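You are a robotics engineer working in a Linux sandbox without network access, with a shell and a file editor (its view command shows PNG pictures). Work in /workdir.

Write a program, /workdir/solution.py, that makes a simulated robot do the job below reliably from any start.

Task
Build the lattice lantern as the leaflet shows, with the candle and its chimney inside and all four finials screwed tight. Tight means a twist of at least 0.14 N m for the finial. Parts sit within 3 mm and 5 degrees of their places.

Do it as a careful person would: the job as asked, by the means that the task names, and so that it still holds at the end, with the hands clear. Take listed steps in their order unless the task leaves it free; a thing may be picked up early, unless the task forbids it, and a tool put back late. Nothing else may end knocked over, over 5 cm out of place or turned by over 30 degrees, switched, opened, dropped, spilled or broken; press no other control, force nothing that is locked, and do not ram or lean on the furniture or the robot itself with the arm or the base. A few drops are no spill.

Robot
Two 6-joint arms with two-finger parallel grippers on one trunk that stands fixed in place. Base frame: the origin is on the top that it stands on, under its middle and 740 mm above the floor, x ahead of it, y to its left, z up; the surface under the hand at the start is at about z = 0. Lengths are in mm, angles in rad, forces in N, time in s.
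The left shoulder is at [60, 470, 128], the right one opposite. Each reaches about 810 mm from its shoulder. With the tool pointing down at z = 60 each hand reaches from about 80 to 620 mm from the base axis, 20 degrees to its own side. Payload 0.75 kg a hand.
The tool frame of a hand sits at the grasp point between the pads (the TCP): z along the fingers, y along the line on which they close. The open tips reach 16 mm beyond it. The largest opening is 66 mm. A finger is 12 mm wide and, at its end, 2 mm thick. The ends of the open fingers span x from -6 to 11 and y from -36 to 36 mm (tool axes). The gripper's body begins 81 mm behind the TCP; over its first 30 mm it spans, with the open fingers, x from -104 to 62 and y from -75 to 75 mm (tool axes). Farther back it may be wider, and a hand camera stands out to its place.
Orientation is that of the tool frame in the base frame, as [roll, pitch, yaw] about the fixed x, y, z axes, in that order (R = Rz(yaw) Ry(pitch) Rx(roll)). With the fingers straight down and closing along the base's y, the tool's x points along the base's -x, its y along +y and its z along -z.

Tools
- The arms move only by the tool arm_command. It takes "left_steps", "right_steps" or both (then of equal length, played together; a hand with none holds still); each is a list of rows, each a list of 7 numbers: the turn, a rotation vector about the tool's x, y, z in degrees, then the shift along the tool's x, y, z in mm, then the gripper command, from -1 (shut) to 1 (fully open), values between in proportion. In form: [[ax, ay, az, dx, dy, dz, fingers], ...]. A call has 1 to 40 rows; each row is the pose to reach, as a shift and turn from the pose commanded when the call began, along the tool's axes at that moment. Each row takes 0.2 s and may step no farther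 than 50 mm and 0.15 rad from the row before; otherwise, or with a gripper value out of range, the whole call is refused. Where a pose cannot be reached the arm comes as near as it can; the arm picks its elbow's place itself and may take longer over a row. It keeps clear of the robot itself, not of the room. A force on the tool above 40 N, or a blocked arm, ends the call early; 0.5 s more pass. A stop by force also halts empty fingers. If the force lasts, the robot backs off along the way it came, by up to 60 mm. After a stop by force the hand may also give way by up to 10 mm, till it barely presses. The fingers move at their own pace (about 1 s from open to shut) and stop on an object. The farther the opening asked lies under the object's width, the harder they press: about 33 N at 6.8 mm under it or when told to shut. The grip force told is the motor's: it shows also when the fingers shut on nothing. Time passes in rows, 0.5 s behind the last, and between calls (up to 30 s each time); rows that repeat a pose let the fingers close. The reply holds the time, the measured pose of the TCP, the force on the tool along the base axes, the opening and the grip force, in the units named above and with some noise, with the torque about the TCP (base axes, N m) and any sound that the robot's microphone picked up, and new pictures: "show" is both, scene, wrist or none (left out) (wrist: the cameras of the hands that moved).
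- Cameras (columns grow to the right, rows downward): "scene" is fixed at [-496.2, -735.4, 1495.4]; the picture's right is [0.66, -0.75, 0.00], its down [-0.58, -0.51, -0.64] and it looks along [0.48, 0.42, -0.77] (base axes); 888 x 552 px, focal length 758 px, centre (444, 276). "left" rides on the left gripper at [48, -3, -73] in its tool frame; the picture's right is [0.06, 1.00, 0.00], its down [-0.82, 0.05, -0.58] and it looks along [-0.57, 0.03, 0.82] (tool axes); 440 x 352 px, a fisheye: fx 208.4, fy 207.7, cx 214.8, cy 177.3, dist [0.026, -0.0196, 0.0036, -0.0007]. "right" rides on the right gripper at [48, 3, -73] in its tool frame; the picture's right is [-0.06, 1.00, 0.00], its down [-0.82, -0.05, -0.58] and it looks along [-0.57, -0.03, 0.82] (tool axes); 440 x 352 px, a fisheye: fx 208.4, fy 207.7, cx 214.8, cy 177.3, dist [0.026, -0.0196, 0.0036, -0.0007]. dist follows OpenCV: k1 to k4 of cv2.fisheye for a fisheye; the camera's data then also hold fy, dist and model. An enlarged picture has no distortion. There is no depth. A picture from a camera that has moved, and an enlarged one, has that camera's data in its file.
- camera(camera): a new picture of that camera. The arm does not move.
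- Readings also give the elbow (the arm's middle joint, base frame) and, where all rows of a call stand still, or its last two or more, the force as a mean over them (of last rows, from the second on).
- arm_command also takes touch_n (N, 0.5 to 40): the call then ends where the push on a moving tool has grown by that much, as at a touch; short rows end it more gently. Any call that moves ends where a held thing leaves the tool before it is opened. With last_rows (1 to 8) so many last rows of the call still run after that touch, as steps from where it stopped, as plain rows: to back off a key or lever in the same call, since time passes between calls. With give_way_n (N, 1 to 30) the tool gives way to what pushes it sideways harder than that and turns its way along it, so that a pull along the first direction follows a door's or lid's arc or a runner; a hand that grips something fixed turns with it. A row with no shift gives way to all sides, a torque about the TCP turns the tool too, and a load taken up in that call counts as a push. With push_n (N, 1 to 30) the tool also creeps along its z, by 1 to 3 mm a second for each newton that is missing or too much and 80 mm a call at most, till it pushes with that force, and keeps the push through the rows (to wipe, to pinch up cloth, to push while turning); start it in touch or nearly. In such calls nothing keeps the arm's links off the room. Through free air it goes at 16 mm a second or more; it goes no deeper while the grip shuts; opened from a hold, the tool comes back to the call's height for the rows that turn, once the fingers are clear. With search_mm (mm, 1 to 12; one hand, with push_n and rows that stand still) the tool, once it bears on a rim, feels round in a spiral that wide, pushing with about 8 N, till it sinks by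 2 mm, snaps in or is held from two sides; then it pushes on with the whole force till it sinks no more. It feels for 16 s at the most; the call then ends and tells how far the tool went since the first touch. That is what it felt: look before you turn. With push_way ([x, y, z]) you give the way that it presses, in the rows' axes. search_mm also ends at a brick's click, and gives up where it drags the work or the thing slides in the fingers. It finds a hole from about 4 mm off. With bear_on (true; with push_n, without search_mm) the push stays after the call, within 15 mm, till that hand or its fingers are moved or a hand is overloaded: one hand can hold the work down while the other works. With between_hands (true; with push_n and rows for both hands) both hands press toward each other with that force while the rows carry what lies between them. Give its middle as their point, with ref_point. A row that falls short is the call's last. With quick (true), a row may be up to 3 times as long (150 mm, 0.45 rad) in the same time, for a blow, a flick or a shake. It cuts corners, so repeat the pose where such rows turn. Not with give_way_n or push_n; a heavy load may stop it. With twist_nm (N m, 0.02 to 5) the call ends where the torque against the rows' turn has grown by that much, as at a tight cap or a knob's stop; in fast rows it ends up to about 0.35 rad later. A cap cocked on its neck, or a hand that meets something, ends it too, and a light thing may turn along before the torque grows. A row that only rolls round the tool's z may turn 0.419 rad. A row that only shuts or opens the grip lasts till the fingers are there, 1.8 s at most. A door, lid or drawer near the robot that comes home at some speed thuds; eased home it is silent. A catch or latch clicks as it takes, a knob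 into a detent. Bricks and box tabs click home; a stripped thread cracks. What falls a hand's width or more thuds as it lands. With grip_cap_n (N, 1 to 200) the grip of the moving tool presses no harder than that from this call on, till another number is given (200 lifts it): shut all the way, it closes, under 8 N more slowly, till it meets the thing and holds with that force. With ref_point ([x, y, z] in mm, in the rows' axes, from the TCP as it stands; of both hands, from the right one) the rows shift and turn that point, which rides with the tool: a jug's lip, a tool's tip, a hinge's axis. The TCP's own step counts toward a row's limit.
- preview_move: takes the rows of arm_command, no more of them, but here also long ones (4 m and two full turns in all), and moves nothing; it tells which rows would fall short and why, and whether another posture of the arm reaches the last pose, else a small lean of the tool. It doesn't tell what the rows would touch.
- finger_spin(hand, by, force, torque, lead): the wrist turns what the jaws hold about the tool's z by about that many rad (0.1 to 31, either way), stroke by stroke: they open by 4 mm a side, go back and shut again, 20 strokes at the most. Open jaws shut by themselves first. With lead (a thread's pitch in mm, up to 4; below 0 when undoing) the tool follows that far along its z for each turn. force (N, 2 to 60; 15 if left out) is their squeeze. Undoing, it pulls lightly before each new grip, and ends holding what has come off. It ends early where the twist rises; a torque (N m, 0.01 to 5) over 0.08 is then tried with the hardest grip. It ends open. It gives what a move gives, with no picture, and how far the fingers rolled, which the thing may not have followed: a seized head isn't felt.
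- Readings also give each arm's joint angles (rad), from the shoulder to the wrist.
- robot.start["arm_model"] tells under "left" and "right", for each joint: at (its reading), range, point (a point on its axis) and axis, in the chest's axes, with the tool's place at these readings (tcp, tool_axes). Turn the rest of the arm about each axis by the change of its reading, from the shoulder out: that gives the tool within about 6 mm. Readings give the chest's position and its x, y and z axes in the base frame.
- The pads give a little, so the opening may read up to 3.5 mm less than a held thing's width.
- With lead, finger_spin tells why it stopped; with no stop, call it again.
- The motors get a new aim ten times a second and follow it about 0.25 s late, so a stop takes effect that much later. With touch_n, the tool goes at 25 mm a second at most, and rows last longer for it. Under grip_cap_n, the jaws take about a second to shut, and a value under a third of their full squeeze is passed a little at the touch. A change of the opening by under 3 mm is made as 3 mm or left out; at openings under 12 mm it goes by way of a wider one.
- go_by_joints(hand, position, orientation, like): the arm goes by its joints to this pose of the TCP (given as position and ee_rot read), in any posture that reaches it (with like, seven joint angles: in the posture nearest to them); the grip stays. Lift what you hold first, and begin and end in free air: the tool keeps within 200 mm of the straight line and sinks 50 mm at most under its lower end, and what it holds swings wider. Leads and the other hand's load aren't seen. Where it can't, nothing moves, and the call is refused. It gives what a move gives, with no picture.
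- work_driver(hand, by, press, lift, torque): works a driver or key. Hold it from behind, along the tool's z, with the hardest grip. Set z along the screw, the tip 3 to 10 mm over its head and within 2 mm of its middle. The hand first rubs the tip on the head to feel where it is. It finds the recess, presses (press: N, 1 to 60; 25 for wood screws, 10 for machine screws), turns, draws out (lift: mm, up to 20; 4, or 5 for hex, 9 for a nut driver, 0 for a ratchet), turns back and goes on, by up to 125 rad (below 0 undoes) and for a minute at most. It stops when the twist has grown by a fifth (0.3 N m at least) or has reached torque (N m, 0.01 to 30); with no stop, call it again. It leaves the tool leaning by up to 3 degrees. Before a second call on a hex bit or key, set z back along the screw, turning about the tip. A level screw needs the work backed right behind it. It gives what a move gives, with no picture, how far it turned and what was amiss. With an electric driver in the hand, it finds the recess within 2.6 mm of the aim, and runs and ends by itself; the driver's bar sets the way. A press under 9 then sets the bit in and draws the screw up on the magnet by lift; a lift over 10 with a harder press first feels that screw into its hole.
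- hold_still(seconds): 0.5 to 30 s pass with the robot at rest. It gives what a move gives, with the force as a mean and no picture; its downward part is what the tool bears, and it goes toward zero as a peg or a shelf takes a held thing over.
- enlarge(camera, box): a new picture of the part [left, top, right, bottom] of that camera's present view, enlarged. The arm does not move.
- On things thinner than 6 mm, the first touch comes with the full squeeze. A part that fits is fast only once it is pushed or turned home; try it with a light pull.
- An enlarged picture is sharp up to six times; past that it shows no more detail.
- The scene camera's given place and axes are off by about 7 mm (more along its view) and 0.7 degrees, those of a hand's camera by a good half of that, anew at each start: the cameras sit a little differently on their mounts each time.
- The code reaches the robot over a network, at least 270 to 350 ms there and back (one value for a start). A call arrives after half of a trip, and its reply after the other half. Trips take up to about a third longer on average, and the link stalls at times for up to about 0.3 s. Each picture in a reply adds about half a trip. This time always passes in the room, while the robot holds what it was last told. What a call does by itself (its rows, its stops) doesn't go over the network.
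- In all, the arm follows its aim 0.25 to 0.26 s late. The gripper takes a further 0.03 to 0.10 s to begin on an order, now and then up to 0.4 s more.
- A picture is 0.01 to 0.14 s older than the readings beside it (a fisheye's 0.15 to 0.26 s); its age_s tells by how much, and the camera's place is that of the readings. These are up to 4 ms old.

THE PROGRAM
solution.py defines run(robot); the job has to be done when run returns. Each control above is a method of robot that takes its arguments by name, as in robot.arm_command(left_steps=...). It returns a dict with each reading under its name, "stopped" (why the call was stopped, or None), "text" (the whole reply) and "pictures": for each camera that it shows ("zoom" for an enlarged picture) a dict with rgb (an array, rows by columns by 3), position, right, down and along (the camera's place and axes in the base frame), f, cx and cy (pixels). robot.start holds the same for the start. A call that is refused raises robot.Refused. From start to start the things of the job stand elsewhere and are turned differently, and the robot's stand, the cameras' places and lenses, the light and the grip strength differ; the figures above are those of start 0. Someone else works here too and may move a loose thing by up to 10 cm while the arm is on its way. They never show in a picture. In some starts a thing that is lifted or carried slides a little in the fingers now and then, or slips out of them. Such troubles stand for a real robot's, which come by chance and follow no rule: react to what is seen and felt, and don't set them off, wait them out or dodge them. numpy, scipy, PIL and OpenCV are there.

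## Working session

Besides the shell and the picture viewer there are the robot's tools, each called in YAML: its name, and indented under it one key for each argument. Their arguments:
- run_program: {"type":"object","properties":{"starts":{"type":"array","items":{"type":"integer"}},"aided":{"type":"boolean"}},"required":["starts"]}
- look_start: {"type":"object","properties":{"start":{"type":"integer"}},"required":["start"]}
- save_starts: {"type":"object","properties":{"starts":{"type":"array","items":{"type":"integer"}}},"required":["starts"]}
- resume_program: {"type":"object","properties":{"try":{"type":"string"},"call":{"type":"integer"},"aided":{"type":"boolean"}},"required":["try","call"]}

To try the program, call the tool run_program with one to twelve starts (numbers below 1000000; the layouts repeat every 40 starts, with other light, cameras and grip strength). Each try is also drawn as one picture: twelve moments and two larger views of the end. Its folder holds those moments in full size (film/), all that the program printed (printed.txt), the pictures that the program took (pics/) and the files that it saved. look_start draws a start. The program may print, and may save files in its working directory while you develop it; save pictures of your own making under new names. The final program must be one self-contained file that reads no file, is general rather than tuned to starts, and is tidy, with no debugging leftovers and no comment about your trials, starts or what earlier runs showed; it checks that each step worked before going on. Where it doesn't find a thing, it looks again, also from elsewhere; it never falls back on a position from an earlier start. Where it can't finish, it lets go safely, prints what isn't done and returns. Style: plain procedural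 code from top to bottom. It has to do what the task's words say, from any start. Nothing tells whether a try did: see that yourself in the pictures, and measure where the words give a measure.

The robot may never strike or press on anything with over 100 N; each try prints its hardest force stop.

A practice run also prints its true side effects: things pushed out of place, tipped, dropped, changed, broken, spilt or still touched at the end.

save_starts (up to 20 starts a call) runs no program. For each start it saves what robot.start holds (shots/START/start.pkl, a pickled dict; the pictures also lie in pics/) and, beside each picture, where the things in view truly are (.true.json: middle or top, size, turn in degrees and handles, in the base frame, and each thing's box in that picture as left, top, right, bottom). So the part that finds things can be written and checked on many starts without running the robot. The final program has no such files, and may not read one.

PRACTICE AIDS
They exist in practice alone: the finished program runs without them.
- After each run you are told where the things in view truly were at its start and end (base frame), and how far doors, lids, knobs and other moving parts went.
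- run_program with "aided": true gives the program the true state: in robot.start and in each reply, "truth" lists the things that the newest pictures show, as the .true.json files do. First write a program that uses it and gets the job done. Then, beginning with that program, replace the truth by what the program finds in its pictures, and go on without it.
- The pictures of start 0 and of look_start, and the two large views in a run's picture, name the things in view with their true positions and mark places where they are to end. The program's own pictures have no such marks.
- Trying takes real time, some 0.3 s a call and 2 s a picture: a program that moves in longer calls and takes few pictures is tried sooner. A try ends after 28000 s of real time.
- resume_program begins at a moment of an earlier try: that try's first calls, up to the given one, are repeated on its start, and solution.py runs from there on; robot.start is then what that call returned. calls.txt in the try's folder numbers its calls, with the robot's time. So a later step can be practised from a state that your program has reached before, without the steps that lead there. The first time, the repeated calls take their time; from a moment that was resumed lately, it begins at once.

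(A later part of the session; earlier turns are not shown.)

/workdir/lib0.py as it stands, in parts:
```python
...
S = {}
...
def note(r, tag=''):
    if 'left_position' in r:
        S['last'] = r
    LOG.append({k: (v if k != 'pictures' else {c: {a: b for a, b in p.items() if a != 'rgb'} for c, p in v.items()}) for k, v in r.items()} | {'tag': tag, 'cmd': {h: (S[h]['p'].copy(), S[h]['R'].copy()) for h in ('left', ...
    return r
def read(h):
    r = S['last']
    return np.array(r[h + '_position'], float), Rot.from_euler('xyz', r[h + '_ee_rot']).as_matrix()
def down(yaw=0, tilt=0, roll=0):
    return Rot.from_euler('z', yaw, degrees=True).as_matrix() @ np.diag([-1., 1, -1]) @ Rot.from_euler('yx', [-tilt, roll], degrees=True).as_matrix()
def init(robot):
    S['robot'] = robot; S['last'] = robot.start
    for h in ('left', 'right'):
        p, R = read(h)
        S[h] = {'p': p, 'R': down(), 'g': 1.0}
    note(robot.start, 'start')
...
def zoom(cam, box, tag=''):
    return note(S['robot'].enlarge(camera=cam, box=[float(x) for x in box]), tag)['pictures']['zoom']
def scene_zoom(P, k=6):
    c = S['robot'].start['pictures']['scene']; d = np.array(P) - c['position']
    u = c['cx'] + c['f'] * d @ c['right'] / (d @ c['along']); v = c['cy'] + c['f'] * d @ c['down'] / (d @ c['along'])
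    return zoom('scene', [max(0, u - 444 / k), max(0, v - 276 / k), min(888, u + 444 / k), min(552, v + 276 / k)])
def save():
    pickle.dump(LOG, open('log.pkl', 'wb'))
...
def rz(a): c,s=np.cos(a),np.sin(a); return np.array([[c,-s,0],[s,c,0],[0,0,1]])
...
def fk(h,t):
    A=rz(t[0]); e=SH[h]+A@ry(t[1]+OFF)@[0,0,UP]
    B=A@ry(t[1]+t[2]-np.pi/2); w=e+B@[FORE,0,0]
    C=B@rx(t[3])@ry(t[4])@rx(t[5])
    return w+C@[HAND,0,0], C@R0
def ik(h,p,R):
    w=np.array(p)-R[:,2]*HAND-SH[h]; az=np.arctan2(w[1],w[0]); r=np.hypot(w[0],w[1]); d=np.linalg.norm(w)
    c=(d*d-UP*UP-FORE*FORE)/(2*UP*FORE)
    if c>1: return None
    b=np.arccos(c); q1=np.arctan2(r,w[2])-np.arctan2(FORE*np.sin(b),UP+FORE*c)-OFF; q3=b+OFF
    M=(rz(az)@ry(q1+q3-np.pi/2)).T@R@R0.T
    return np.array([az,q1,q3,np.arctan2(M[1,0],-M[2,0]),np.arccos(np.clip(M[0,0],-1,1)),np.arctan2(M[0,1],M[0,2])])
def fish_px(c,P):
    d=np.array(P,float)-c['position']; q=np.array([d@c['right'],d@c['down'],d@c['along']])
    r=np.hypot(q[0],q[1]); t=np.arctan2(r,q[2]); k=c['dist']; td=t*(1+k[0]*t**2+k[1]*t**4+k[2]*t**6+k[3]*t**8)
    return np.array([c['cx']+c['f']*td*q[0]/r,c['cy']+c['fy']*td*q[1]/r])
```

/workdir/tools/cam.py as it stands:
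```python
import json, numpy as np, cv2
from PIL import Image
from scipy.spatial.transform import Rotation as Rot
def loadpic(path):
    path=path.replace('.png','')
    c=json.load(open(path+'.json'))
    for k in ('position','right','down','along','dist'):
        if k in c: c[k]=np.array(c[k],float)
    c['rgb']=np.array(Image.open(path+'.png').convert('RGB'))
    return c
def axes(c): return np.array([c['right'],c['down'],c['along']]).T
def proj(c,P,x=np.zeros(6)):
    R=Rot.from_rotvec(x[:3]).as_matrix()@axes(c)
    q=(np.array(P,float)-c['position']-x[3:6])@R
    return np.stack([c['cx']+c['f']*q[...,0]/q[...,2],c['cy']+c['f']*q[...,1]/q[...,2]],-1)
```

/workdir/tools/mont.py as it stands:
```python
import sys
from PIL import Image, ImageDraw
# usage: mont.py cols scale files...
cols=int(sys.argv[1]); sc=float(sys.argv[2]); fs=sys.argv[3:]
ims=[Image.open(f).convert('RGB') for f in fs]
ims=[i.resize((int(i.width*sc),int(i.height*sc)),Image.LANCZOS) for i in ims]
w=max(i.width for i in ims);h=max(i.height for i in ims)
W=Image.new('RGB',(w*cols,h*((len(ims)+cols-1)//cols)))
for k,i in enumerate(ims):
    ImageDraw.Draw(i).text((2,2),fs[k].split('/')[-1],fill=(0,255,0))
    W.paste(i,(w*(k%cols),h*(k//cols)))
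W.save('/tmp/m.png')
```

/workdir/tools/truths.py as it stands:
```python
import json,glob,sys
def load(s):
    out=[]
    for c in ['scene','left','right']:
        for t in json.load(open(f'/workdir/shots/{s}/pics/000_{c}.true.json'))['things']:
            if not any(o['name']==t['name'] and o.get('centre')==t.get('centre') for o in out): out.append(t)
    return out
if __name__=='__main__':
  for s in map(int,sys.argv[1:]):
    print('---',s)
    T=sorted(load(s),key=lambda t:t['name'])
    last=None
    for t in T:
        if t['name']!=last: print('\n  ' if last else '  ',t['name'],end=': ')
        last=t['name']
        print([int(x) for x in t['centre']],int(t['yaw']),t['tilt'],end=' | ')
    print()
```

run_program:
  starts: [1]
  aided: true

```text
start 1: the program ran to its end; ended at 64 s after 47 calls; force stops 0; side effects: ln base is still touched; picture: runs/006_start1/film.png
truly, at the start (base frame, mm): grooved post middle [380.0, 325.0, 75.0], turned -90.0 degrees; lattice panel middle [240.0, 295.0, 71.0], turned 0.0 degrees; grooved post middle [380.0, 270.0, 75.0], turned -90.0 degrees; lattice panel middle [240.0, 250.0, 71.0], turned 0.0 degrees; grooved post middle [380.0, 215.0, 75.0], turned -90.0 degrees; lattice panel middle [240.0, 205.0, 71.0], turned 0.0 degrees; grooved post middle [380.0, 160.0, 75.0], turned -90.0 degrees; lattice panel middle [240.0, 160.0, 71.0], turned 0.0 degrees; candle cup middle [140.0, -270.0, 17.0], turned 108.0 degrees; pillar candle middle [101.0, 5.0, 16.0], turned -90.0 degrees; chimney middle [199.0, -455.0, 26.0], turned 177.0 degrees; top frame middle [401.0, -168.0, 18.0], turned -19.0 degrees; copper hood middle [159.0, -149.0, 38.0], turned -71.0 degrees; finial middle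 [148.0, 133.0, 13.0], turned 169.0 degrees; finial middle [473.0, 170.0, 9.0], turned 60.0 degrees; finial middle [161.0, 79.0, 21.0], turned 133.0 degrees
truly, at the end (base frame, mm): grooved post middle [380.0, 325.0, 75.0], turned -90.0 degrees; lattice panel middle [240.0, 295.0, 71.0], turned 0.0 degrees; grooved post middle [380.0, 270.0, 75.0], turned -90.0 degrees; lattice panel middle [240.0, 250.0, 71.0], turned 0.0 degrees; grooved post middle [380.0, 215.0, 75.0], turned -90.0 degrees; lattice panel middle [240.0, 205.0, 71.0], turned 0.0 degrees; grooved post middle [380.0, 160.0, 75.0], turned -90.0 degrees; lattice panel middle [240.0, 160.0, 71.0], turned 0.0 degrees; candle cup middle [140.0, -270.0, 17.0], turned 108.0 degrees; pillar candle middle [101.0, 5.0, 16.0], turned -90.0 degrees; chimney middle [199.0, -455.0, 26.0], turned 177.0 degrees; top frame middle [401.0, -168.0, 18.0], turned -19.0 degrees; copper hood middle [159.0, -149.0, 38.0], turned -71.0 degrees; finial middle [148.0, 133.0, 13.0], turned 169.0 degrees; finial middle [473.0, 170.0, 9.0], turned 60.0 degrees; finial middle [161.0, 79.0, 21.0], turned 133.0 degrees
  
(-10,0,0) 2.1 -0.7 -5.3 | 1.1 0.2 0.1 | 4 -8 6  
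(0,0,0) 1.8 -0.8 -5.5 | 1.2 0.2 0.2 | 6 -8 5  
(0,0,0) 1.8 -0.8 -5.5 | 1.2 0.2 0.2 | 5 -8 5  
[329.   0. 249.] 1.8 -0.8 -5.5 | 1.2 0.2 0.2 | 6 -8 5  
[300. 200. 250.] 2.7 -4.9 -3.2 | 1.1 0.4 -0.1 | 9 -10 3  
[ 285. -200.  200.] -0.3 -3.2 3.5 | -0.6 -0.3 0.1 | 1 -2 6  
[285. -95. 150.] -3.8 -6.2 -1.5 | -0.9 -0.0 0.2 | -7 -9 1  
[285. -95.  36.] 1.5 -1.3 3.5 | -0.5 -0.7 -0.1 | 2 2 5  
[285. -55.  36.] -2.3 -6.2 -2.8 | -1.0 -0.3 0.1 | -5 -11 5
```

```bash
cd /workdir; cut -c1-300 runs/006_start1/printed.txt | grep .; python3 tools/mont.py 2 0.8 runs/006_start1/pics/*zoom.png
```

```text
[330. 100. 250.] -1.1 4.3 0.2 | 0.9 0.3 0.7 | -7 9 -3  
[330.   0. 250.] -0.2 3.4 -3.6 | 0.7 0.0 -0.0 | -6 14 -8  
(0,0,0) 0.0 2.7 -3.4 | 0.7 0.0 -0.0 | -8 15 -8  
(0,0,0) 0.0 2.7 -3.4 | 0.7 0.0 -0.0 | -7 15 -8  
(0,0,0) 0.0 2.7 -3.4 | 0.7 0.0 -0.0 | -7 16 -7  
(1,0,0) -0.4 2.4 -2.9 | 0.8 0.1 0.0 | -7 15 -8  
(1,0,0) -1.2 2.1 -2.6 | 0.8 0.1 0.0 | -8 16 -7  
(1,0,0) -1.8 1.0 -2.6 | 0.7 -0.1 0.0 | -8 14 -8  
(1,0,0) -2.0 0.9 -1.9 | 0.8 -0.1 -0.0 | -8 14 -8  
(1,0,0) -1.7 1.0 -1.6 | 0.8 -0.1 -0.0 | -10 15 -8  
(-1,0,0) -0.5 1.0 -1.6 | 0.8 -0.1 -0.0 | -4 9 -2  
(-1,0,0) 0.5 0.9 -1.6 | 0.8 -0.1 0.0 | -1 4 0  
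(-1,0,0) 0.9 0.6 -1.6 | 0.7 0.0 -0.0 | -3 6 -1  
(-1,0,0) 1.2 0.4 -1.5 | 0.7 0.0 -0.0 | 1 0 3  
(-1,0,0) 0.9 -0.4 -1.9 | 0.7 0.0 0.1 | 4 -5 6  
(-1,0,0) 1.4 -0.3 -2.4 | 0.8 0.1 0.1 | 4 -5 5  
(0,0,1) 0.8 -0.3 -4.1 | 0.9 0.1 0.1 | 3 -4 4  
(0,0,1) 0.8 -0.3 -5.1 | 0.9 0.1 0.1 | 3 -4 4  
(0,0,1) 0.8 0.5 -6.5 | 1.1 0.1 0.1 | -3 7 -5  
(0,0,1) 0.6 0.9 -7.5 | 1.2 0.2 0.1 | -6 11 -8  
(0,0,1) 0.5 1.0 -7.9 | 1.3 0.3 0.1 | -4 11 -8  
(0,0,-1) 0.5 1.0 -6.8 | 1.3 0.3 0.1 | -3 6 -2  
(0,0,-1) 0.6 1.0 -5.8 | 1.3 0.3 0.1 | 1 2 1  
(0,0,-1) 0.7 0.6 -4.6 | 1.1 0.1 0.1 | 2 -2 4  
(0,0,-1) 0.9 0.3 -3.7 | 1.1 0.1 0.1 | 5 -6 6  
(0,0,-1) 0.7 0.1 -3.8 | 1.1 0.1 0.1 | 4 -6 6  
(0,0,-1) 0.7 0.3 -4.2 | 1.1 0.1 0.1 | 4 -6 7  
(0,0,10) 0.6 1.2 -9.5 | 1.4 0.3 0.2 | -5 11 -8  
(0,0,0) 0.6 1.3 -9.1 | 1.4 0.3 0.2 | -5 10 -7  
(0,0,0) 0.6 1.3 -9.1 | 1.4 0.3 0.2 | -5 10 -7  
(0,0,-10) 0.7 0.4 -4.5 | 1.1 0.2 0.1 | 4 -6 6  
(0,0,0) 0.6 0.5 -4.8 | 1.1 0.2 0.1 | 4 -8 6  
(0,0,0) 0.6 0.5 -4.9 | 1.1 0.2 0.1 | 4 -8 7  
(10,0,0) -2.2 1.2 -2.5 | 0.8 -0.1 0.0 | -8 14 -7  
(0,0,0) -2.1 1.1 -2.4 | 0.8 -0.1 -0.0 | -9 16 -7  
(0,0,0) -2.1 1.0 -2.4 | 0.8 -0.1 -0.0 | -10 14 -8  
(-10,0,0) 2.1 -0.7 -5.3 | 1.1 0.2 0.1 | 4 -8 6  
(0,0,0) 1.8 -0.8 -5.5 | 1.2 0.2 0.2 | 6 -8 5  
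(0,0,0) 1.8 -0.8 -5.5 | 1.2 0.2 0.2 | 5 -8 5  
[329.   0. 249.] 1.8 -0.8 -5.5 | 1.2 0.2 0.2 | 6 -8 5  
[300. 200. 250.] 2.7 -4.9 -3.2 | 1.1 0.4 -0.1 | 9 -10 3  
[ 285. -200.  200.] -0.3 -3.2 3.5 | -0.6 -0.3 0.1 | 1 -2 6  
[285. -95. 150.] -3.8 -6.2 -1.5 | -0.9 -0.0 0.2 | -7 -9 1  
[285. -95.  36.] 1.5 -1.3 3.5 | -0.5 -0.7 -0.1 | 2 2 5  
[285. -55.  36.] -2.3 -6.2 -2.8 | -1.0 -0.3 0.1 | -5 -11 5  
```

View /tmp/m.png

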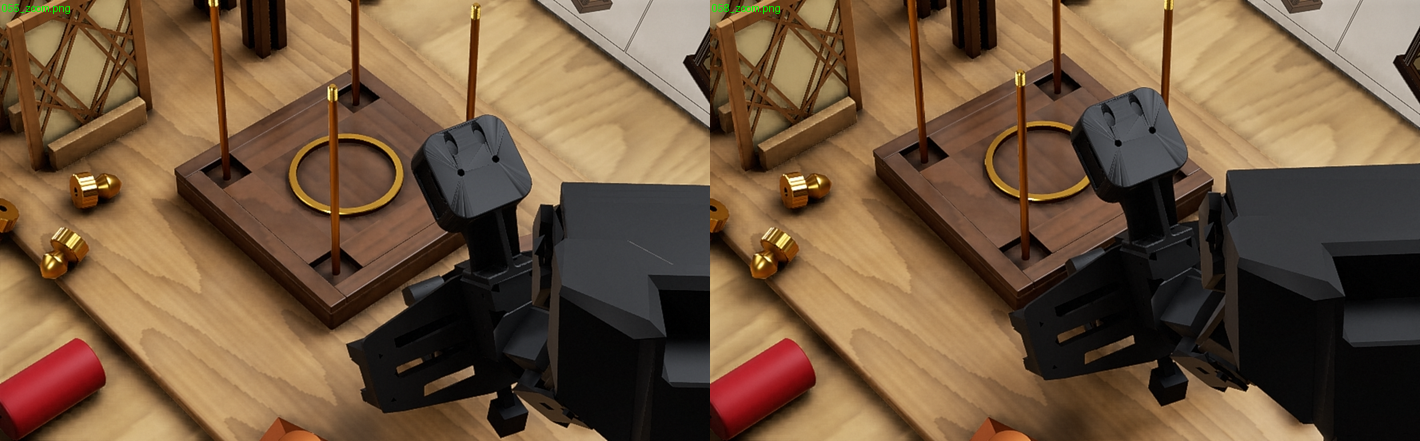

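```bash
cd /workdir; python3 - <<'E'
import pickle
exec(open('lib0.py').read())
np.set_printoptions(suppress=True,linewidth=200)
L=pickle.load(open('runs/006_start1/log.pkl','rb'))
h='left'
t0=None
for r in L[1:41]:
    p=np.array(r[h+'_position']);R=Rot.from_euler('xyz',r[h+'_ee_rot']).as_matrix()
    t=ik(h,p,R); c=ik(h,*r['cmd'][h])
    if t0 is None: t0=ik(h,*L[2]['cmd'][h])
    J=np.zeros((6,6))
    for i in range(6):
        d=np.zeros(6);d[i]=1e-5; p2,R2=fk(h,t+d); J[:3,i]=(p2-p)/1e-2; J[3:,i]=Rot.from_matrix(R2@R.T).as_rotvec()/1e-5
    tau=J.T@np.r_[r[h+'_ft_force'],r[h+'_wrist_torque']]
    print(r['tag'].ljust(9),*['%5.1f'%x for x in 1000*(c-t0)[[0,1,2,4]]],'|',*['%5.1f'%x for x in 1000*(c-t)],'|',*['%5.2f'%x for x in -tau[[0,1,2,4]]])
E
python3 tools/mont.py 8 0.5 $(for s in $(seq 0 19); do echo shots/$s/pics/000_left.png shots/$s/pics/000_right.png; done)
```

```text
          139.4 -288.0 371.2 -87.3 |   1.3   4.9   1.5 -14.5 -22.9  16.8 | -0.04 -0.42 -3.69 -2.56
            0.0   0.0   0.0   0.0 |  -1.4   4.5 -14.3  -4.2  -1.6  -2.8 | -0.68 -1.95 -5.27 -3.08
(0,0,0)     0.0   0.0   0.0   0.0 |  -1.0   1.9 -10.0  -4.4  -3.4  -2.6 | -0.38 -1.84 -5.55 -3.31
(0,0,0)     0.0   0.0   0.0   0.0 |  -1.0   1.9 -10.0  -4.4  -3.4  -2.6 | -0.69 -1.72 -5.39 -3.21
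(0,0,0)     0.0   0.0   0.0   0.0 |  -1.0   1.9 -10.0  -4.4  -3.4  -2.6 | -0.68 -1.64 -5.46 -3.35
(1,0,0)     2.1   1.7  -2.5   0.6 |   0.4   1.0  -6.6  -5.7  -7.0  -0.1 | -0.52 -1.75 -5.35 -3.19
(1,0,0)     4.1   3.5  -5.0   1.2 |   2.4   1.4  -6.2  -7.0  -7.9   2.2 | -0.59 -1.53 -5.40 -3.31
(1,0,0)     6.1   5.3  -7.5   1.8 |   5.6   0.0  -5.0 -11.2  -6.2   6.3 |  0.04 -1.97 -5.50 -3.25
(1,0,0)     8.2   7.0 -10.1   2.4 |   5.8  -0.5  -1.5 -10.4 -10.1   5.0 | -0.10 -2.15 -5.65 -3.31
(1,0,0)    10.2   8.8 -12.6   3.0 |   5.0  -0.8  -0.2  -9.8 -11.1   4.0 |  0.61 -1.99 -5.97 -3.61
(-1,0,0)    8.2   7.0 -10.1   2.4 |   2.6  -2.9   2.9  -8.2 -11.8   1.0 | -0.26 -0.01 -2.41 -1.75
(-1,0,0)    6.1   5.3  -7.5   1.8 |   0.9  -5.0   6.0  -7.6 -12.7   0.1 | -0.47  0.61 -0.54 -0.62
(-1,0,0)    4.1   3.5  -5.0   1.2 |  -0.5  -6.5   8.1  -4.3 -13.0  -2.9 | -0.34  0.19 -1.56 -1.21
(-1,0,0)    2.1   1.7  -2.5   0.6 |  -0.9  -7.7  10.1  -3.9 -13.8  -3.4 | -0.54  1.48  1.24  0.36
(-1,0,0)    0.0   0.0   0.0   0.0 |   1.1  -9.8  11.8  -6.6 -13.7   1.3 | -0.53  2.54  3.50  1.65
(-1,0,0)   -2.1  -1.7   2.5  -0.6 |  -0.1 -11.5  13.3  -5.4 -15.4  -0.3 | -0.15  2.00  3.10  1.63
(0,0,1)    -2.1  -1.6  -1.0   2.8 |   1.1 -10.9   7.2  -6.3 -11.0   1.5 | -0.37  1.72  2.57  1.43
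(0,0,1)    -2.1  -1.5  -4.5   6.2 |   1.1 -10.8   3.7  -6.5  -7.6   1.8 | -0.50  1.64  2.57  1.46
(0,0,1)    -2.1  -1.4  -8.0   9.5 |   1.0 -10.1  -0.9  -8.5  -7.0   3.1 | -0.38 -1.32 -2.76 -1.41
(0,0,1)    -2.1  -1.3 -11.5  12.9 |   0.9  -9.5  -4.3  -8.2  -6.1   3.0 | -0.22 -2.61 -5.03 -2.64
(0,0,1)    -2.1  -1.1 -15.1  16.3 |   0.9 -10.2  -4.0  -7.9  -7.8   2.8 | -0.79 -2.64 -4.81 -2.46
(0,0,-1)   -2.1  -1.3 -11.5  12.9 |   0.9 -10.3  -0.1  -7.7 -11.5   2.4 | -0.26 -0.56 -1.93 -1.27
(0,0,-1)   -2.1  -1.4  -8.0   9.5 |   0.7 -10.6   3.7  -7.4 -15.0   1.9 | -0.82  0.26 -0.15 -0.41
(0,0,-1)   -2.1  -1.5  -4.5   6.2 |   1.1  -9.8   5.0  -8.2 -13.2   2.6 | -0.12  1.28  1.55  0.46
(0,0,-1)   -2.1  -1.6  -1.0   2.8 |   1.0 -11.2  10.0  -8.0 -16.8   2.1 | -0.58  2.04  3.31  1.51
(0,0,-1)   -2.1  -1.7   2.5  -0.6 |   1.7 -11.5  10.1  -8.4 -16.6   2.9 | -0.08  2.26  3.38  1.48
(0,0,-1)   -2.1  -1.8   5.9  -3.9 |   1.4 -10.8   7.8  -8.4 -15.0   2.9 | -0.46  2.42  3.51  1.50
(0,0,10)   -2.1  -0.4 -29.5  29.9 |   0.9 -10.6  -7.9  -9.0  -5.6   5.2 | -0.52 -2.60 -4.76 -2.47
(0,0,0)    -2.1  -0.4 -29.5  29.9 |   0.8 -10.3  -7.0  -8.9  -6.8   5.0 | -0.11 -2.09 -4.28 -2.29
(0,0,0)    -2.1  -0.4 -29.5  29.9 |   0.8 -10.3  -7.0  -8.9  -6.8   5.0 | -0.36 -1.98 -4.31 -2.36
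(0,0,-10)  -2.1  -1.8   5.9  -3.9 |   1.3 -11.1   7.6  -8.1 -15.5   2.6 | -0.38  2.23  3.52  1.61
(0,0,0)    -2.1  -1.8   5.9  -3.9 |   1.4 -10.6   5.8  -8.3 -14.3   2.9 |  0.05  2.09  3.63  1.73
(0,0,0)    -2.1  -1.8   5.9  -3.9 |   1.4 -10.6   5.5  -8.3 -13.9   2.9 | -0.02  2.16  3.72  1.79
(10,0,0)   18.3  15.9 -19.5   2.3 |   6.7   0.8  -5.4 -13.6  -7.7   7.7 | -0.42 -1.43 -5.03 -3.15
(0,0,0)    18.3  15.9 -19.5   2.3 |   5.7   0.4  -4.5 -10.6  -7.9   5.2 | -0.27 -1.44 -5.39 -3.40
(0,0,0)    18.3  15.9 -19.5   2.3 |   5.8   0.1  -4.1 -10.7  -8.0   5.3 |  0.62 -1.98 -5.61 -3.37
(-10,0,0)  -2.1  -1.8   5.9  -3.9 |  -0.4 -17.0  13.4  -7.1 -15.2   0.7 |  0.27  1.89  3.72  2.10
(0,0,0)    -2.1  -1.8   5.9  -3.9 |   0.6 -17.5  13.8  -8.2 -16.3   2.9 | -0.56  1.48  3.47  2.05
(0,0,0)    -2.1  -1.8   5.9  -3.9 |   0.6 -17.5  13.8  -8.2 -16.3   2.9 | -0.14  1.57  3.43  1.98
           -2.1  -1.8   5.9  -3.9 |   0.6 -17.5  13.8  -8.2 -16.3   2.9 | -0.34  1.35  3.43  2.04
```

View /tmp/m.png

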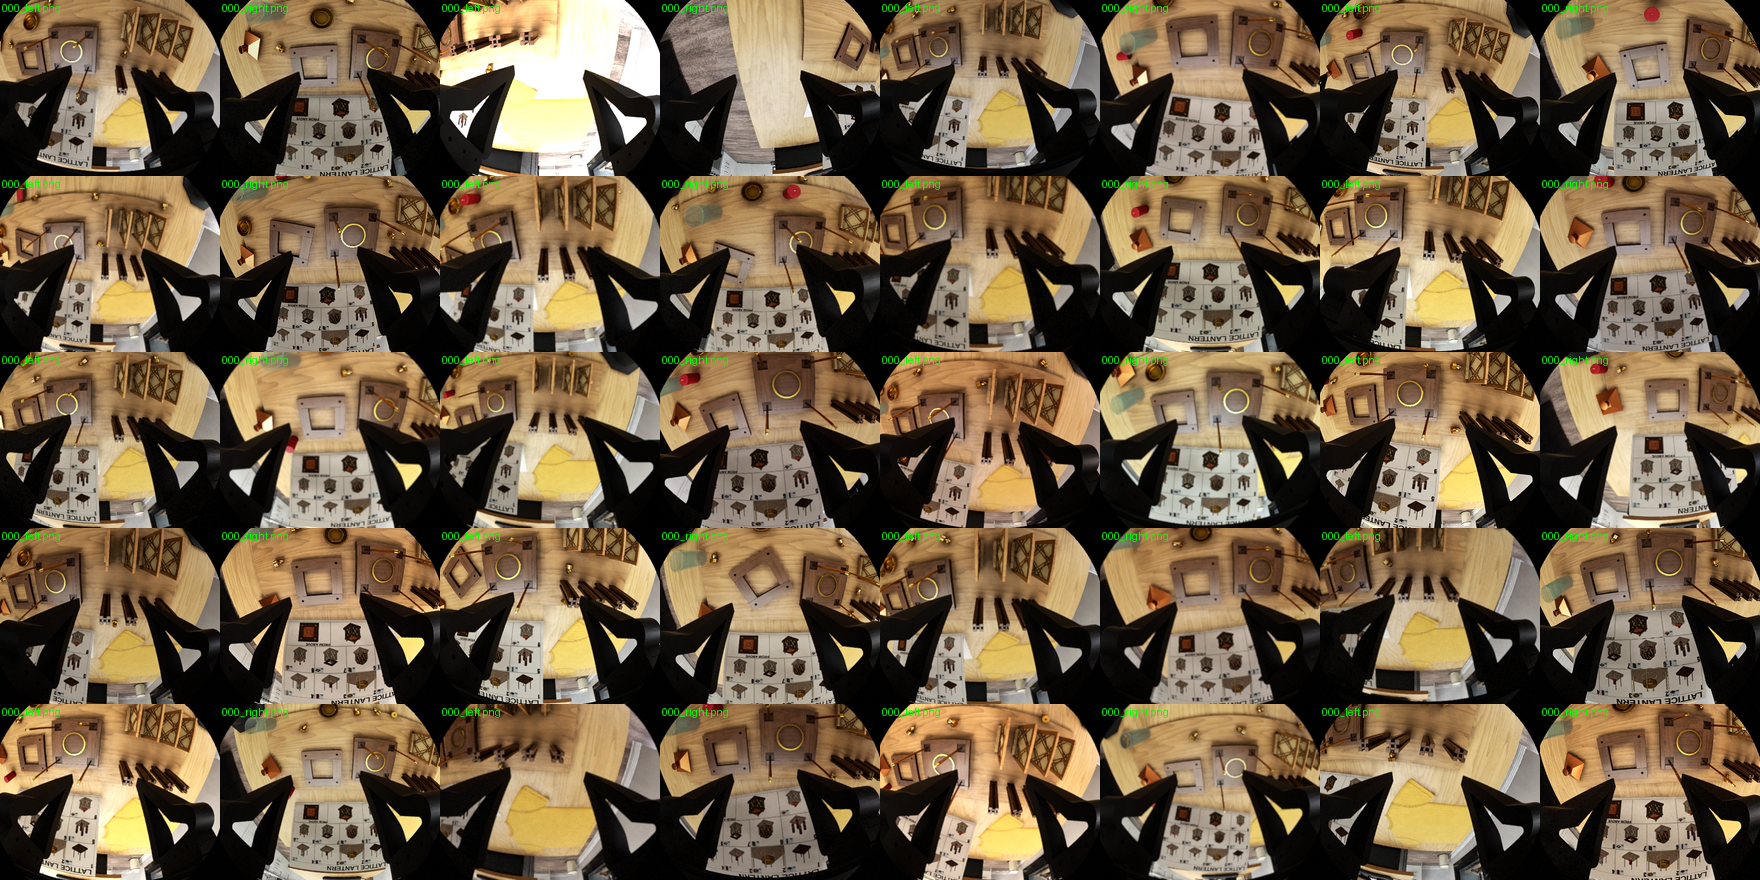

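```bash
cd /workdir
cat >> lib0.py <<'E'
def play(h, poses, g=None, tag='', **kw):
    c=S[h]; g=c['g'] if g is None else g
    while poses:
        part,poses=poses[:20],poses[20:]
        rows=[[*np.degrees(Rot.from_matrix(c['R'].T@R).as_rotvec()),*(c['R'].T@(p-c['p'])),g] for p,R in part]
        r=S['robot'].arm_command(**{h+'_steps':[[float(x) for x in row] for row in rows]},**kw)
        c['p'],c['R']=part[-1]; c['g']=g
        note(r,tag)
        if r['stopped'] or any('reach' in k for k in r):
            print('STOP',r['stopped'],[v for k,v in r.items() if 'reach' in k]); c['p'],c['R']=read(h); break
    return r
def jmove(h,t1,hold=0,**kw):
    t0=ik(h,S[h]['p'],S[h]['R']); n=1
    while True:
        P=[fk(h,t0+(t1-t0)*k/n) for k in range(n+1)]
        if all(np.linalg.norm(a[0]-b[0])<40 and Rot.from_matrix(a[1].T@b[1]).magnitude()<0.14 for a,b in zip(P,P[1:])): break
        n+=1
    return play(h,P[1:]+[P[-1]]*hold,**kw)
E
cat lib0.py > solution.py; cat >> solution.py <<'E'
def okpose(h,t):
    p,R=fk(h,t)
    pts=p+np.array([[0,0,16],[-104,0,-90],[62,0,-70],[0,75,-81],[0,-75,-81]])@R.T
    return pts[:,2].min()>205 and pts[:,0].max()<540 and np.hypot(pts[:,0],pts[:,1]).min()>100
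def run(robot):
    init(robot)
    rng=np.random.default_rng(1)
    post=min((t['centre'] for t in robot.start['truth'] if t['name']=='grooved post'),key=lambda c:c[1])
    B=np.array([post[0]-55,post[1]-150,30])
    for h,s in (('left',1),('right',-1)):
        jmove(h,ik(h,[300,s*480,260],down(0,10)))
    note(robot.camera(camera='scene'))
    scene_zoom(B+[0,0,50],4)
    for h,s in (('left',1),('right',-1)):
        n=0
        while n<22:
            p=np.array([rng.uniform(150,430),s*rng.uniform(-60,300),rng.uniform(225,310)])
            az=np.degrees(np.arctan2(p[1]-s*470,p[0]-60))
            R=down(az+rng.uniform(-50,50),rng.uniform(0,55))@rz(rng.uniform(-2.6,2.6))
            t=ik(h,p,R)
            if t is None or t[2]<0.7 or t[4]>2.05 or abs(t[5])>2.8: continue
            t0=ik(h,S[h]['p'],S[h]['R'])
            if not all(okpose(h,t0+(t-t0)*k/10) for k in range(1,11)): continue
            q=R.T@(B-p)-[48,0,-73]; q/=np.linalg.norm(q)
            if q@[-0.57,0,0.82]<np.cos(np.radians(42)) or q[0]/q[2]<-0.45: continue
            n+=1
            jmove(h,t,hold=2)
            c=note(robot.camera(camera=h))['pictures'][h]
            uv=np.array([fish_px(c,B+[a*75,b*75,0]) for a in (-1,1) for b in (-1,1)]+[fish_px(c,B+[a*52,b*52,143]) for a in (-1,1) for b in (-1,1)])
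            zoom(h,np.clip(np.r_[uv.min(0)-15,uv.max(0)+15],0,[440,352,440,352]))
        jmove(h,ik(h,[300,s*100,260],down(-s*55,30)))
        for mode in (0,1,2,3):
            for k in range(3):
                p=np.array([320,s*30,260])+rng.uniform(-20,20,3); R=down(-s*55,30)
                jmove(h,ik(h,p,R)); out=[]
                for it in range(5):
                    q,Q=read(h)
                    cp=S[h]['p']+(p-q)*(1 if mode==0 or it else 0); cR=S[h]['R']
                    if mode==0: P=[(cp,cR)]*2
                    else:
                        t=ik(h,cp,cR); A=np.array([.006,.018,.022,.008,.012,.008])
                        amp={1:[1,-.85,.7,-.55,.4,-.25,.1,0],2:[1,1,-.75,-.75,.55,.55,-.4,-.4,.25,.25,-.12,-.12,0],3:[1.6,-1.4,1.2,-1,.85,-.7,.55,-.4,.25,-.12,0]}[mode]
                        P=[fk(h,t+A*a*np.array([1,1,-1,1,1,1])) for a in amp]
                    play(h,P,tag=f'm{mode}')
                    out.append(np.linalg.norm(read(h)[0]-p))
                note(robot.hold_still(seconds=3)); out.append(np.linalg.norm(read(h)[0]-p))
                print(h,mode,*np.round(out,1),*np.round(S['last'][h+'_ft_force']))
        jmove(h,ik(h,[300,s*480,260],down(0,10)))
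    save()
    print(' \n'*1500+'.')
E
```

```text
(no output)
```

run_program:
  starts: [0,2]
  aided: true

```text
start 0: the program ran to its end; ended at 684 s after 321 calls; force stops 0; side effects: none; picture: runs/007_start0/film.png
truly, at the start (base frame, mm): grooved post middle [430.0, 325.0, 75.0], turned -90.0 degrees; lattice panel middle [290.0, 295.0, 71.0], turned 0.0 degrees; grooved post middle [430.0, 270.0, 75.0], turned -90.0 degrees; lattice panel middle [290.0, 250.0, 71.0], turned 0.0 degrees; grooved post middle [430.0, 215.0, 75.0], turned -90.0 degrees; lattice panel middle [290.0, 205.0, 71.0], turned 0.0 degrees; grooved post middle [430.0, 160.0, 75.0], turned -90.0 degrees; lattice panel middle [290.0, 160.0, 71.0], turned 0.0 degrees; candle cup middle [270.0, -140.0, 21.0], turned -90.0 degrees; pillar candle middle [150.0, -125.0, 16.0], turned 91.0 degrees; chimney middle [234.0, -261.0, 65.0], turned 144.0 degrees; top frame middle [410.0, -170.0, 18.0], turned -90.0 degrees; copper hood middle [310.0, -376.0, 36.0], turned -123.0 degrees; finial middle [370.0, 170.0, 21.0], turned -135.0 degrees; finial middle [179.0, 178.0, 9.0], turned -130.0 degrees; finial middle [342.0, -263.0, 21.0], turned -29.0 degrees
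truly, at the end (base frame, mm): grooved post middle [430.0, 325.0, 75.0], turned -90.0 degrees; lattice panel middle [290.0, 295.0, 71.0], turned 0.0 degrees; grooved post middle [430.0, 270.0, 75.0], turned -90.0 degrees; lattice panel middle [290.0, 250.0, 71.0], turned 0.0 degrees; grooved post middle [430.0, 215.0, 75.0], turned -90.0 degrees; lattice panel middle [290.0, 205.0, 71.0], turned 0.0 degrees; grooved post middle [430.0, 160.0, 75.0], turned -90.0 degrees; lattice panel middle [290.0, 160.0, 71.0], turned 0.0 degrees; candle cup middle [270.0, -140.0, 21.0], turned -90.0 degrees; pillar candle middle [150.0, -125.0, 16.0], turned 91.0 degrees; chimney middle [234.0, -261.0, 65.0], turned 144.0 degrees; top frame middle [410.0, -170.0, 18.0], turned -90.0 degrees; copper hood middle [310.0, -376.0, 36.0], turned -123.0 degrees; finial middle [370.0, 170.0, 21.0], turned -135.0 degrees; finial middle [179.0, 178.0, 9.0], turned -130.0 degrees; finial middle [342.0, -263.0, 21.0], turned -29.0 degrees
 
 
 
 
 
 
 
 
 
 
 
 
 
 
 
 
 
 
 
 
 
 
 
 
 
 
 
 
 
 
 
 
 
 
 
 
 
 
 
 
 
 
 
 
 
 
 
 
 
 
 
 
 
 
 
 
 
 
 
 
 
 
 
 
 
 
 
 
 
 
 
 
 
 
 
 
 
 
 
 
 
 
 
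 
 
 
 
 
 
 
 
 
 
 
 
 
 
 
 
 
 
 
 
 
 
 
 
 
 
 
 
 
 
 
 
 
 
 
 
 
 
 
 
 
 
 
 
 
 
 
 
 
 
 
 
 
 
 
 
 
 
 
 
 
 
 
 
 
 
 
 
 
 
 
 
 
 
 
 
 
 
 
 
 
 
 
 
 
 
 
 
 
 
 
 
 
 
 
 
 
 
 
 
 
 
 
 
 
 
 
 
 
 
 
 
 
 
 
 
 
 
 
 
 
 
 
 
 
 
 
 
 
 
 
 
 
 
 
 
 
 
 
 
 
 
 
 
 
 
 
 
 
 
 
 
 
 
 
 
 
 
 
 
 
 
 
 
 
 
 
 
 
 
 
 
 
 
 
 
 
 
 
 
 
 
 
 
 
 
 
 
 
 
 
 
 
 
 
 
 
 
 
 
 
 
 
 
 
 
 
 
 
 
 
 
 
 
 
 
 
 
 
 
 
 
 
 
 
 
 
 
 
 
 
 
 
 
 
 
 
 
 
 
 
 
 
 
 
 
 
 
 
 
 
 
 
 
 
 
 
 
 
 
 
 
 
 
 
 
 
 
 
 
 
 
 
 
 
 
 
 
 
 
 
 
 
 
 
 
 
 
 
 
 
 
 
 
 
 
 
 
 
 
 
 
 
 
 
 
 
 
 
 
 
 
 
 
 
 
 
 
 
 
 
 
 
 
 
 
 
 
 
 
 
 
 
 
 
 
 
 
 
 
 
 
 
 
 
 
 
 
 
 
 
 
 
 
 
 
 
 
 
 
 
 
 
 
 
 
 
 
 
 
 
 
 
 
 
 
 
 
 
 
 
 
 
 
 
 
 
 
 
 
 
 
 
 
 
 
 
 
 
 
 
 
 
 
 
 
 
 
 
 
 
 
 
 
 
 
 
 
 
 
 
 
 
 
 
 
 
 
 
 
 
 
 
 
 
 
 
 
 
 
 
 
 
 
 
 
 
 
 
 
 
 
 
 
 
 
 
 
 
 
 
 
 
 
 
 
 
 
 
 
 
 
 
 
 
 
 
 
 
 
 
 
 
 
 
 
 
 
 
 
 
 
 
 
 
 
 
 
 
 
 
 
 
 
 
 
 
 
 
 
 
 
 
 
 
 
 
 
 
 
 
 
 
 
 
 
 
 
 
 
 
 
 
 
 
 
 
 
 
 
 
 
 
 
 
 
 
 
 
 
 
 
 
 
 
 
 
 
 
 
 
 
 
 
 
 
 
 
 
 
 
 
 
 
 
 
 
 
 
 
 
 
 
 
 
 
 
 
 
 
 
 
 
 
 
 
 
 
 
 
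 
 
 
 
 
 
 
 
 
 
 
 
 
 
 
 
 
 
 
 
 
 
 
 
 
 
 
 
 
 
 
 
 
 
 
 
 
 
 
 
 
 
 
 
 
 
 
 
 
 
 
 
 
 
 
 
 
 
 
 
 
 
 
 
 
 
 
 
 
 
 
 
 
 
 
 
 
 
 
 
 
 
 
 
 
 
 
 
 
 
 
 
 
 
 
 
 
 
 
 
 
 
 
 
 
 
 
 
 
 
 
 
 
 
 
 
 
 
 
 
 
 
 
 
 
 
 
 
 
 
 
 
 
 
 
 
 
 
 
 
 
 
 
 
 
 
 
 
 
 
 
 
 
 
 
 
 
 
 
 
 
 
 
 
 
 
 
 
 
 
 
 
 
 
 
 
 
 
 
 
 
 
 
 
 
 
 
 
 
 
 
 
 
 
 
 
 
 
 
 
 
 
 
 
 
 
 
 
 
 
 
 
 
 
 
 
 
 
 
 
 
 
 
 
 
 
 
 
 
 
 
 
 
 
 
 
 
 
 
 
 
 
 
 
 
 
 
 
 
 
 
 
 
 
 
 
 
 
 
 
 
 
 
 
 
 
 
 
 
 
 
 
 
 
 
 
 
 
 
 
 
 
 
 
 
 
 
 
 
 
 
 
 
 
 
 
 
 
 
 
 
 
 
 
 
 
 
 
 
 
 
 
 
 
 
 
 
 
 
 
 
 
 
 
 
 
 
 
 
 
 
 
 
 
 
 
 
 
 
 
 
 
 
 
 
 
 
 
 
 
 
 
 
 
 
 
 
 
 
 
 
 
 
 
 
 
 
 
 
 
 
 
 
 
 
 
 
 
 
 
 
 
 
 
 
 
 
 
 
 
 
 
 
 
 
 
 
 
 
 
 
 
 
 
 
 
 
 
 
 
 
 
 
 
 
 
 
 
 
 
 
 
 
 
 
 
 
 
 
 
 
 
 
 
 
 
 
 
 
 
 
 
 
 
 
 
 
 
 
 
 
 
 
 
 
 
 
 
 
 
 
 
 
 
 
 
 
 
 
 
 
 
 
 
 
 
 
 
 
 
 
 
 
 
 
 
 
 
 
 
 
 
 
 
 
 
 
 
 
 
 
 
 
 
 
 
 
 
 
 
 
 
 
 
 
 
 
 
 
 
 
 
 
 
 
 
 
 
 
 
 
 
 
 
 
 
 
 
 
 
 
 
 
 
 
 
 
 
 
 
 
 
 
 
 
 
 
 
 
 
 
 
 
 
 
 
.

start 2: the program ran to its end; ended at 690 s after 324 calls; force stops 0; side effects: none; picture: runs/007_start2/film.png
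truly, at the start (base frame, mm): grooved post middle [380.0, 325.0, 75.0], turned -90.0 degrees; lattice panel middle [240.0, 295.0, 71.0], turned 0.0 degrees; grooved post middle [380.0, 270.0, 75.0], turned -90.0 degrees; lattice panel middle [240.0, 250.0, 71.0], turned 0.0 degrees; grooved post middle [380.0, 215.0, 75.0], turned -90.0 degrees; lattice panel middle [240.0, 205.0, 71.0], turned 0.0 degrees; grooved post middle [380.0, 160.0, 75.0], turned -90.0 degrees; lattice panel middle [240.0, 160.0, 71.0], turned 0.0 degrees; candle cup middle [201.0, -238.0, 21.0], turned 58.0 degrees; pillar candle middle [347.0, -424.0, 16.0], turned -3.0 degrees; chimney middle [301.0, -295.0, 65.0], turned -114.0 degrees; top frame middle [336.0, -166.0, 18.0], turned 93.0 degrees; copper hood middle [435.0, -375.0, 36.0], turned -103.0 degrees; finial middle [188.0, -80.0, 21.0], turned -174.0 degrees; finial middle [205.0, 55.0, 21.0], turned -142.0 degrees; finial middle [138.0, 14.0, 9.0], turned -146.0 degrees
truly, at the end (base frame, mm): grooved post middle [380.0, 325.0, 75.0], turned -90.0 degrees; lattice panel middle [240.0, 295.0, 71.0], turned 0.0 degrees; grooved post middle [380.0, 270.0, 75.0], turned -90.0 degrees; lattice panel middle [240.0, 250.0, 71.0], turned 0.0 degrees; grooved post middle [380.0, 215.0, 75.0], turned -90.0 degrees; lattice panel middle [240.0, 205.0, 71.0], turned 0.0 degrees; grooved post middle [380.0, 160.0, 75.0], turned -90.0 degrees; lattice panel middle [240.0, 160.0, 71.0], turned 0.0 degrees; candle cup middle [201.0, -238.0, 21.0], turned 58.0 degrees; pillar candle middle [347.0, -424.0, 16.0], turned -3.0 degrees; chimney middle [301.0, -295.0, 65.0], turned -114.0 degrees; top frame middle [336.0, -166.0, 18.0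], turned 93.0 degrees; copper hood middle [435.0, -375.0, 36.0], turned -103.0 degrees; finial middle [188.0, -80.0, 21.0], turned -174.0 degrees; finial middle [205.0, 55.0, 21.0], turned -142.0 degrees; finial middle [138.0, 14.0, 9.0], turned -146.0 degrees
 
 
 
 
 
 
 
 
 
 
 
 
 
 
 
 
 
 
 
 
 
 
 
 
 
 
 
 
 
 
 
 
 
 
 
 
 
 
 
 
 
 
 
 
 
 
 
 
 
 
 
 
 
 
 
 
 
 
 
 
 
 
 
 
 
 
 
 
 
 
 
 
 
 
 
 
 
 
 
 
 
 
 
 
 
 
 
 
 
 
 
 
 
 
 
 
 
 
 
 
 
 
 
 
 
 
 
 
 
 
 
 
 
 
 
 
 
 
 
 
 
 
 
 
 
 
 
 
 
 
 
 
 
 
 
 
 
 
 
 
 
 
 
 
 
 
 
 
 
 
 
 
 
 
 
 
 
 
 
 
 
 
 
 
 
 
 
 
 
 
 
 
 
 
 
 
 
 
 
 
 
 
 
 
 
 
 
 
 
 
 
 
 
 
 
 
 
 
 
 
 
 
 
 
 
 
 
 
 
 
 
 
 
 
 
 
 
 
 
 
 
 
 
 
 
 
 
 
 
 
 
 
 
 
 
 
 
 
 
 
 
 
 
 
 
 
 
 
 
 
 
 
 
 
 
 
 
 
 
 
 
 
 
 
 
 
 
 
 
 
 
 
 
 
 
 
 
 
 
 
 
 
 
 
 
 
 
 
 
 
 
 
 
 
 
 
 
 
 
 
 
 
 
 
 
 
 
 
 
 
 
 
 
 
 
 
 
 
 
 
 
 
 
 
 
 
 
 
 
 
 
 
 
 
 
 
 
 
 
 
 
 
 
 
 
 
 
 
 
 
 
 
 
 
 
 
 
 
 
 
 
 
 
 
 
 
 
 
 
 
 
 
 
 
 
 
 
 
 
 
 
 
 
 
 
 
 
 
 
 
 
 
 
 
 
 
 
 
 
 
 
 
 
 
 
 
 
 
 
 
 
 
 
 
 
 
 
 
 
 
 
 
 
 
 
 
 
 
 
 
 
 
 
 
 
 
 
 
 
 
 
 
 
 
 
 
 
 
 
 
 
 
 
 
 
 
 
 
 
 
 
 
 
 
 
 
 
 
 
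 
 
 
 
 
 
 
 
 
 
 
 
 
 
 
 
 
 
 
 
 
 
 
 
 
 
 
 
 
 
 
 
 
 
 
 
 
 
 
 
 
 
 
 
 
 
 
 
 
 
 
 
 
 
 
 
 
 
 
 
 
 
 
 
 
 
 
 
 
 
 
 
 
 
 
 
 
 
 
 
 
 
 
 
 
 
 
 
 
 
 
 
 
 
 
 
 
 
 
 
 
 
 
 
 
 
 
 
 
 
 
 
 
 
 
 
 
 
 
 
 
 
 
 
 
 
 
 
 
 
 
 
 
 
 
 
 
 
 
 
 
 
 
 
 
 
 
 
 
 
 
 
 
 
 
 
 
 
 
 
 
 
 
 
 
 
 
 
 
 
 
 
 
 
 
 
 
 
 
 
 
 
 
 
 
 
 
 
 
 
 
 
 
 
 
 
 
 
 
 
 
 
 
 
 
 
 
 
 
 
 
 
 
 
 
 
 
 
 
 
 
 
 
 
 
 
 
 
 
 
 
 
 
 
 
 
 
 
 
 
 
 
 
 
 
 
 
 
 
 
 
 
 
 
 
 
 
 
 
 
 
 
 
 
 
 
 
 
 
 
 
 
 
 
 
 
 
 
 
 
 
 
 
 
 
 
 
 
 
 
 
 
 
 
 
 
 
 
 
 
 
 
 
 
 
 
 
 
 
 
 
 
 
 
 
 
 
 
 
 
 
 
 
 
 
 
 
 
 
 
 
 
 
 
 
 
 
 
 
 
 
 
 
 
 
 
 
 
 
 
 
 
 
 
 
 
 
 
 
 
 
 
 
 
 
 
 
 
 
 
 
 
 
 
 
 
 
 
 
 
 
 
 
 
 
 
 
 
 
 
 
 
 
 
 
 
 
 
 
 
 
 
 
 
 
 
 
 
 
 
 
 
 
 
 
 
 
 
 
 
 
 
 
 
 
 
 
 
 
 
 
 
 
 
 
 
 
 
 
 
 
 
 
 
 
 
 
 
 
 
 
 
 
 
 
 
 
 
 
 
 
 
 
 
 
 
 
 
 
 
 
 
 
 
 
 
 
 
 
 
 
 
 
 
 
 
 
 
 
 
 
 
 
 
 
 
 
 
 
 
 
 
 
 
 
 
 
 
 
 
 
 
 
 
 
 
 
 
 
 
 
 
 
 
 
 
 
 
 
 
 
 
 
 
 
 
 
 
 
 
 
 
 
 
 
 
 
 
 
 
 
 
 
 
 
 
 
 
 
 
 
 
 
 
 
 
 
 
 
 
 
 
 
 
 
 
 
 
 
 
 
 
 
 
 
 
 
 
 
 
 
 
 
 
 
 
 
 
 
 
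 
 
 
 
 
 
 
 
 
 
 
 
 
 
 
 
 
 
 
 
 
 
 
 
 
 
 
 
 
 
 
 
 
 
 
 
 
 
 
 
 
 
 
 
 
 
 
 
 
 
 
 
 
 
 
 
 
 
 
 
 
 
 
 
 
 
 
 
 
 
 
 
 
 
 
 
 
 
 
 
 
 
 
 
 
 
 
 
 
 
 
 
 
 
 
 
 
 
 
 
 
 
 
 
 
 
 
 
 
 
 
 
 
 
 
 
 
 
 
 
 
 
 
 
 
 
 
 
 
 
 
 
 
 
 
 
 
 
 
 
 
 
 
 
 
 
 
 
 
 
 
 
 
 
 
 
 
 
 
 
 
 
 
 
 
 
 
 
 
 
 
 
 
 
 
 
 
 
 
 
.
```

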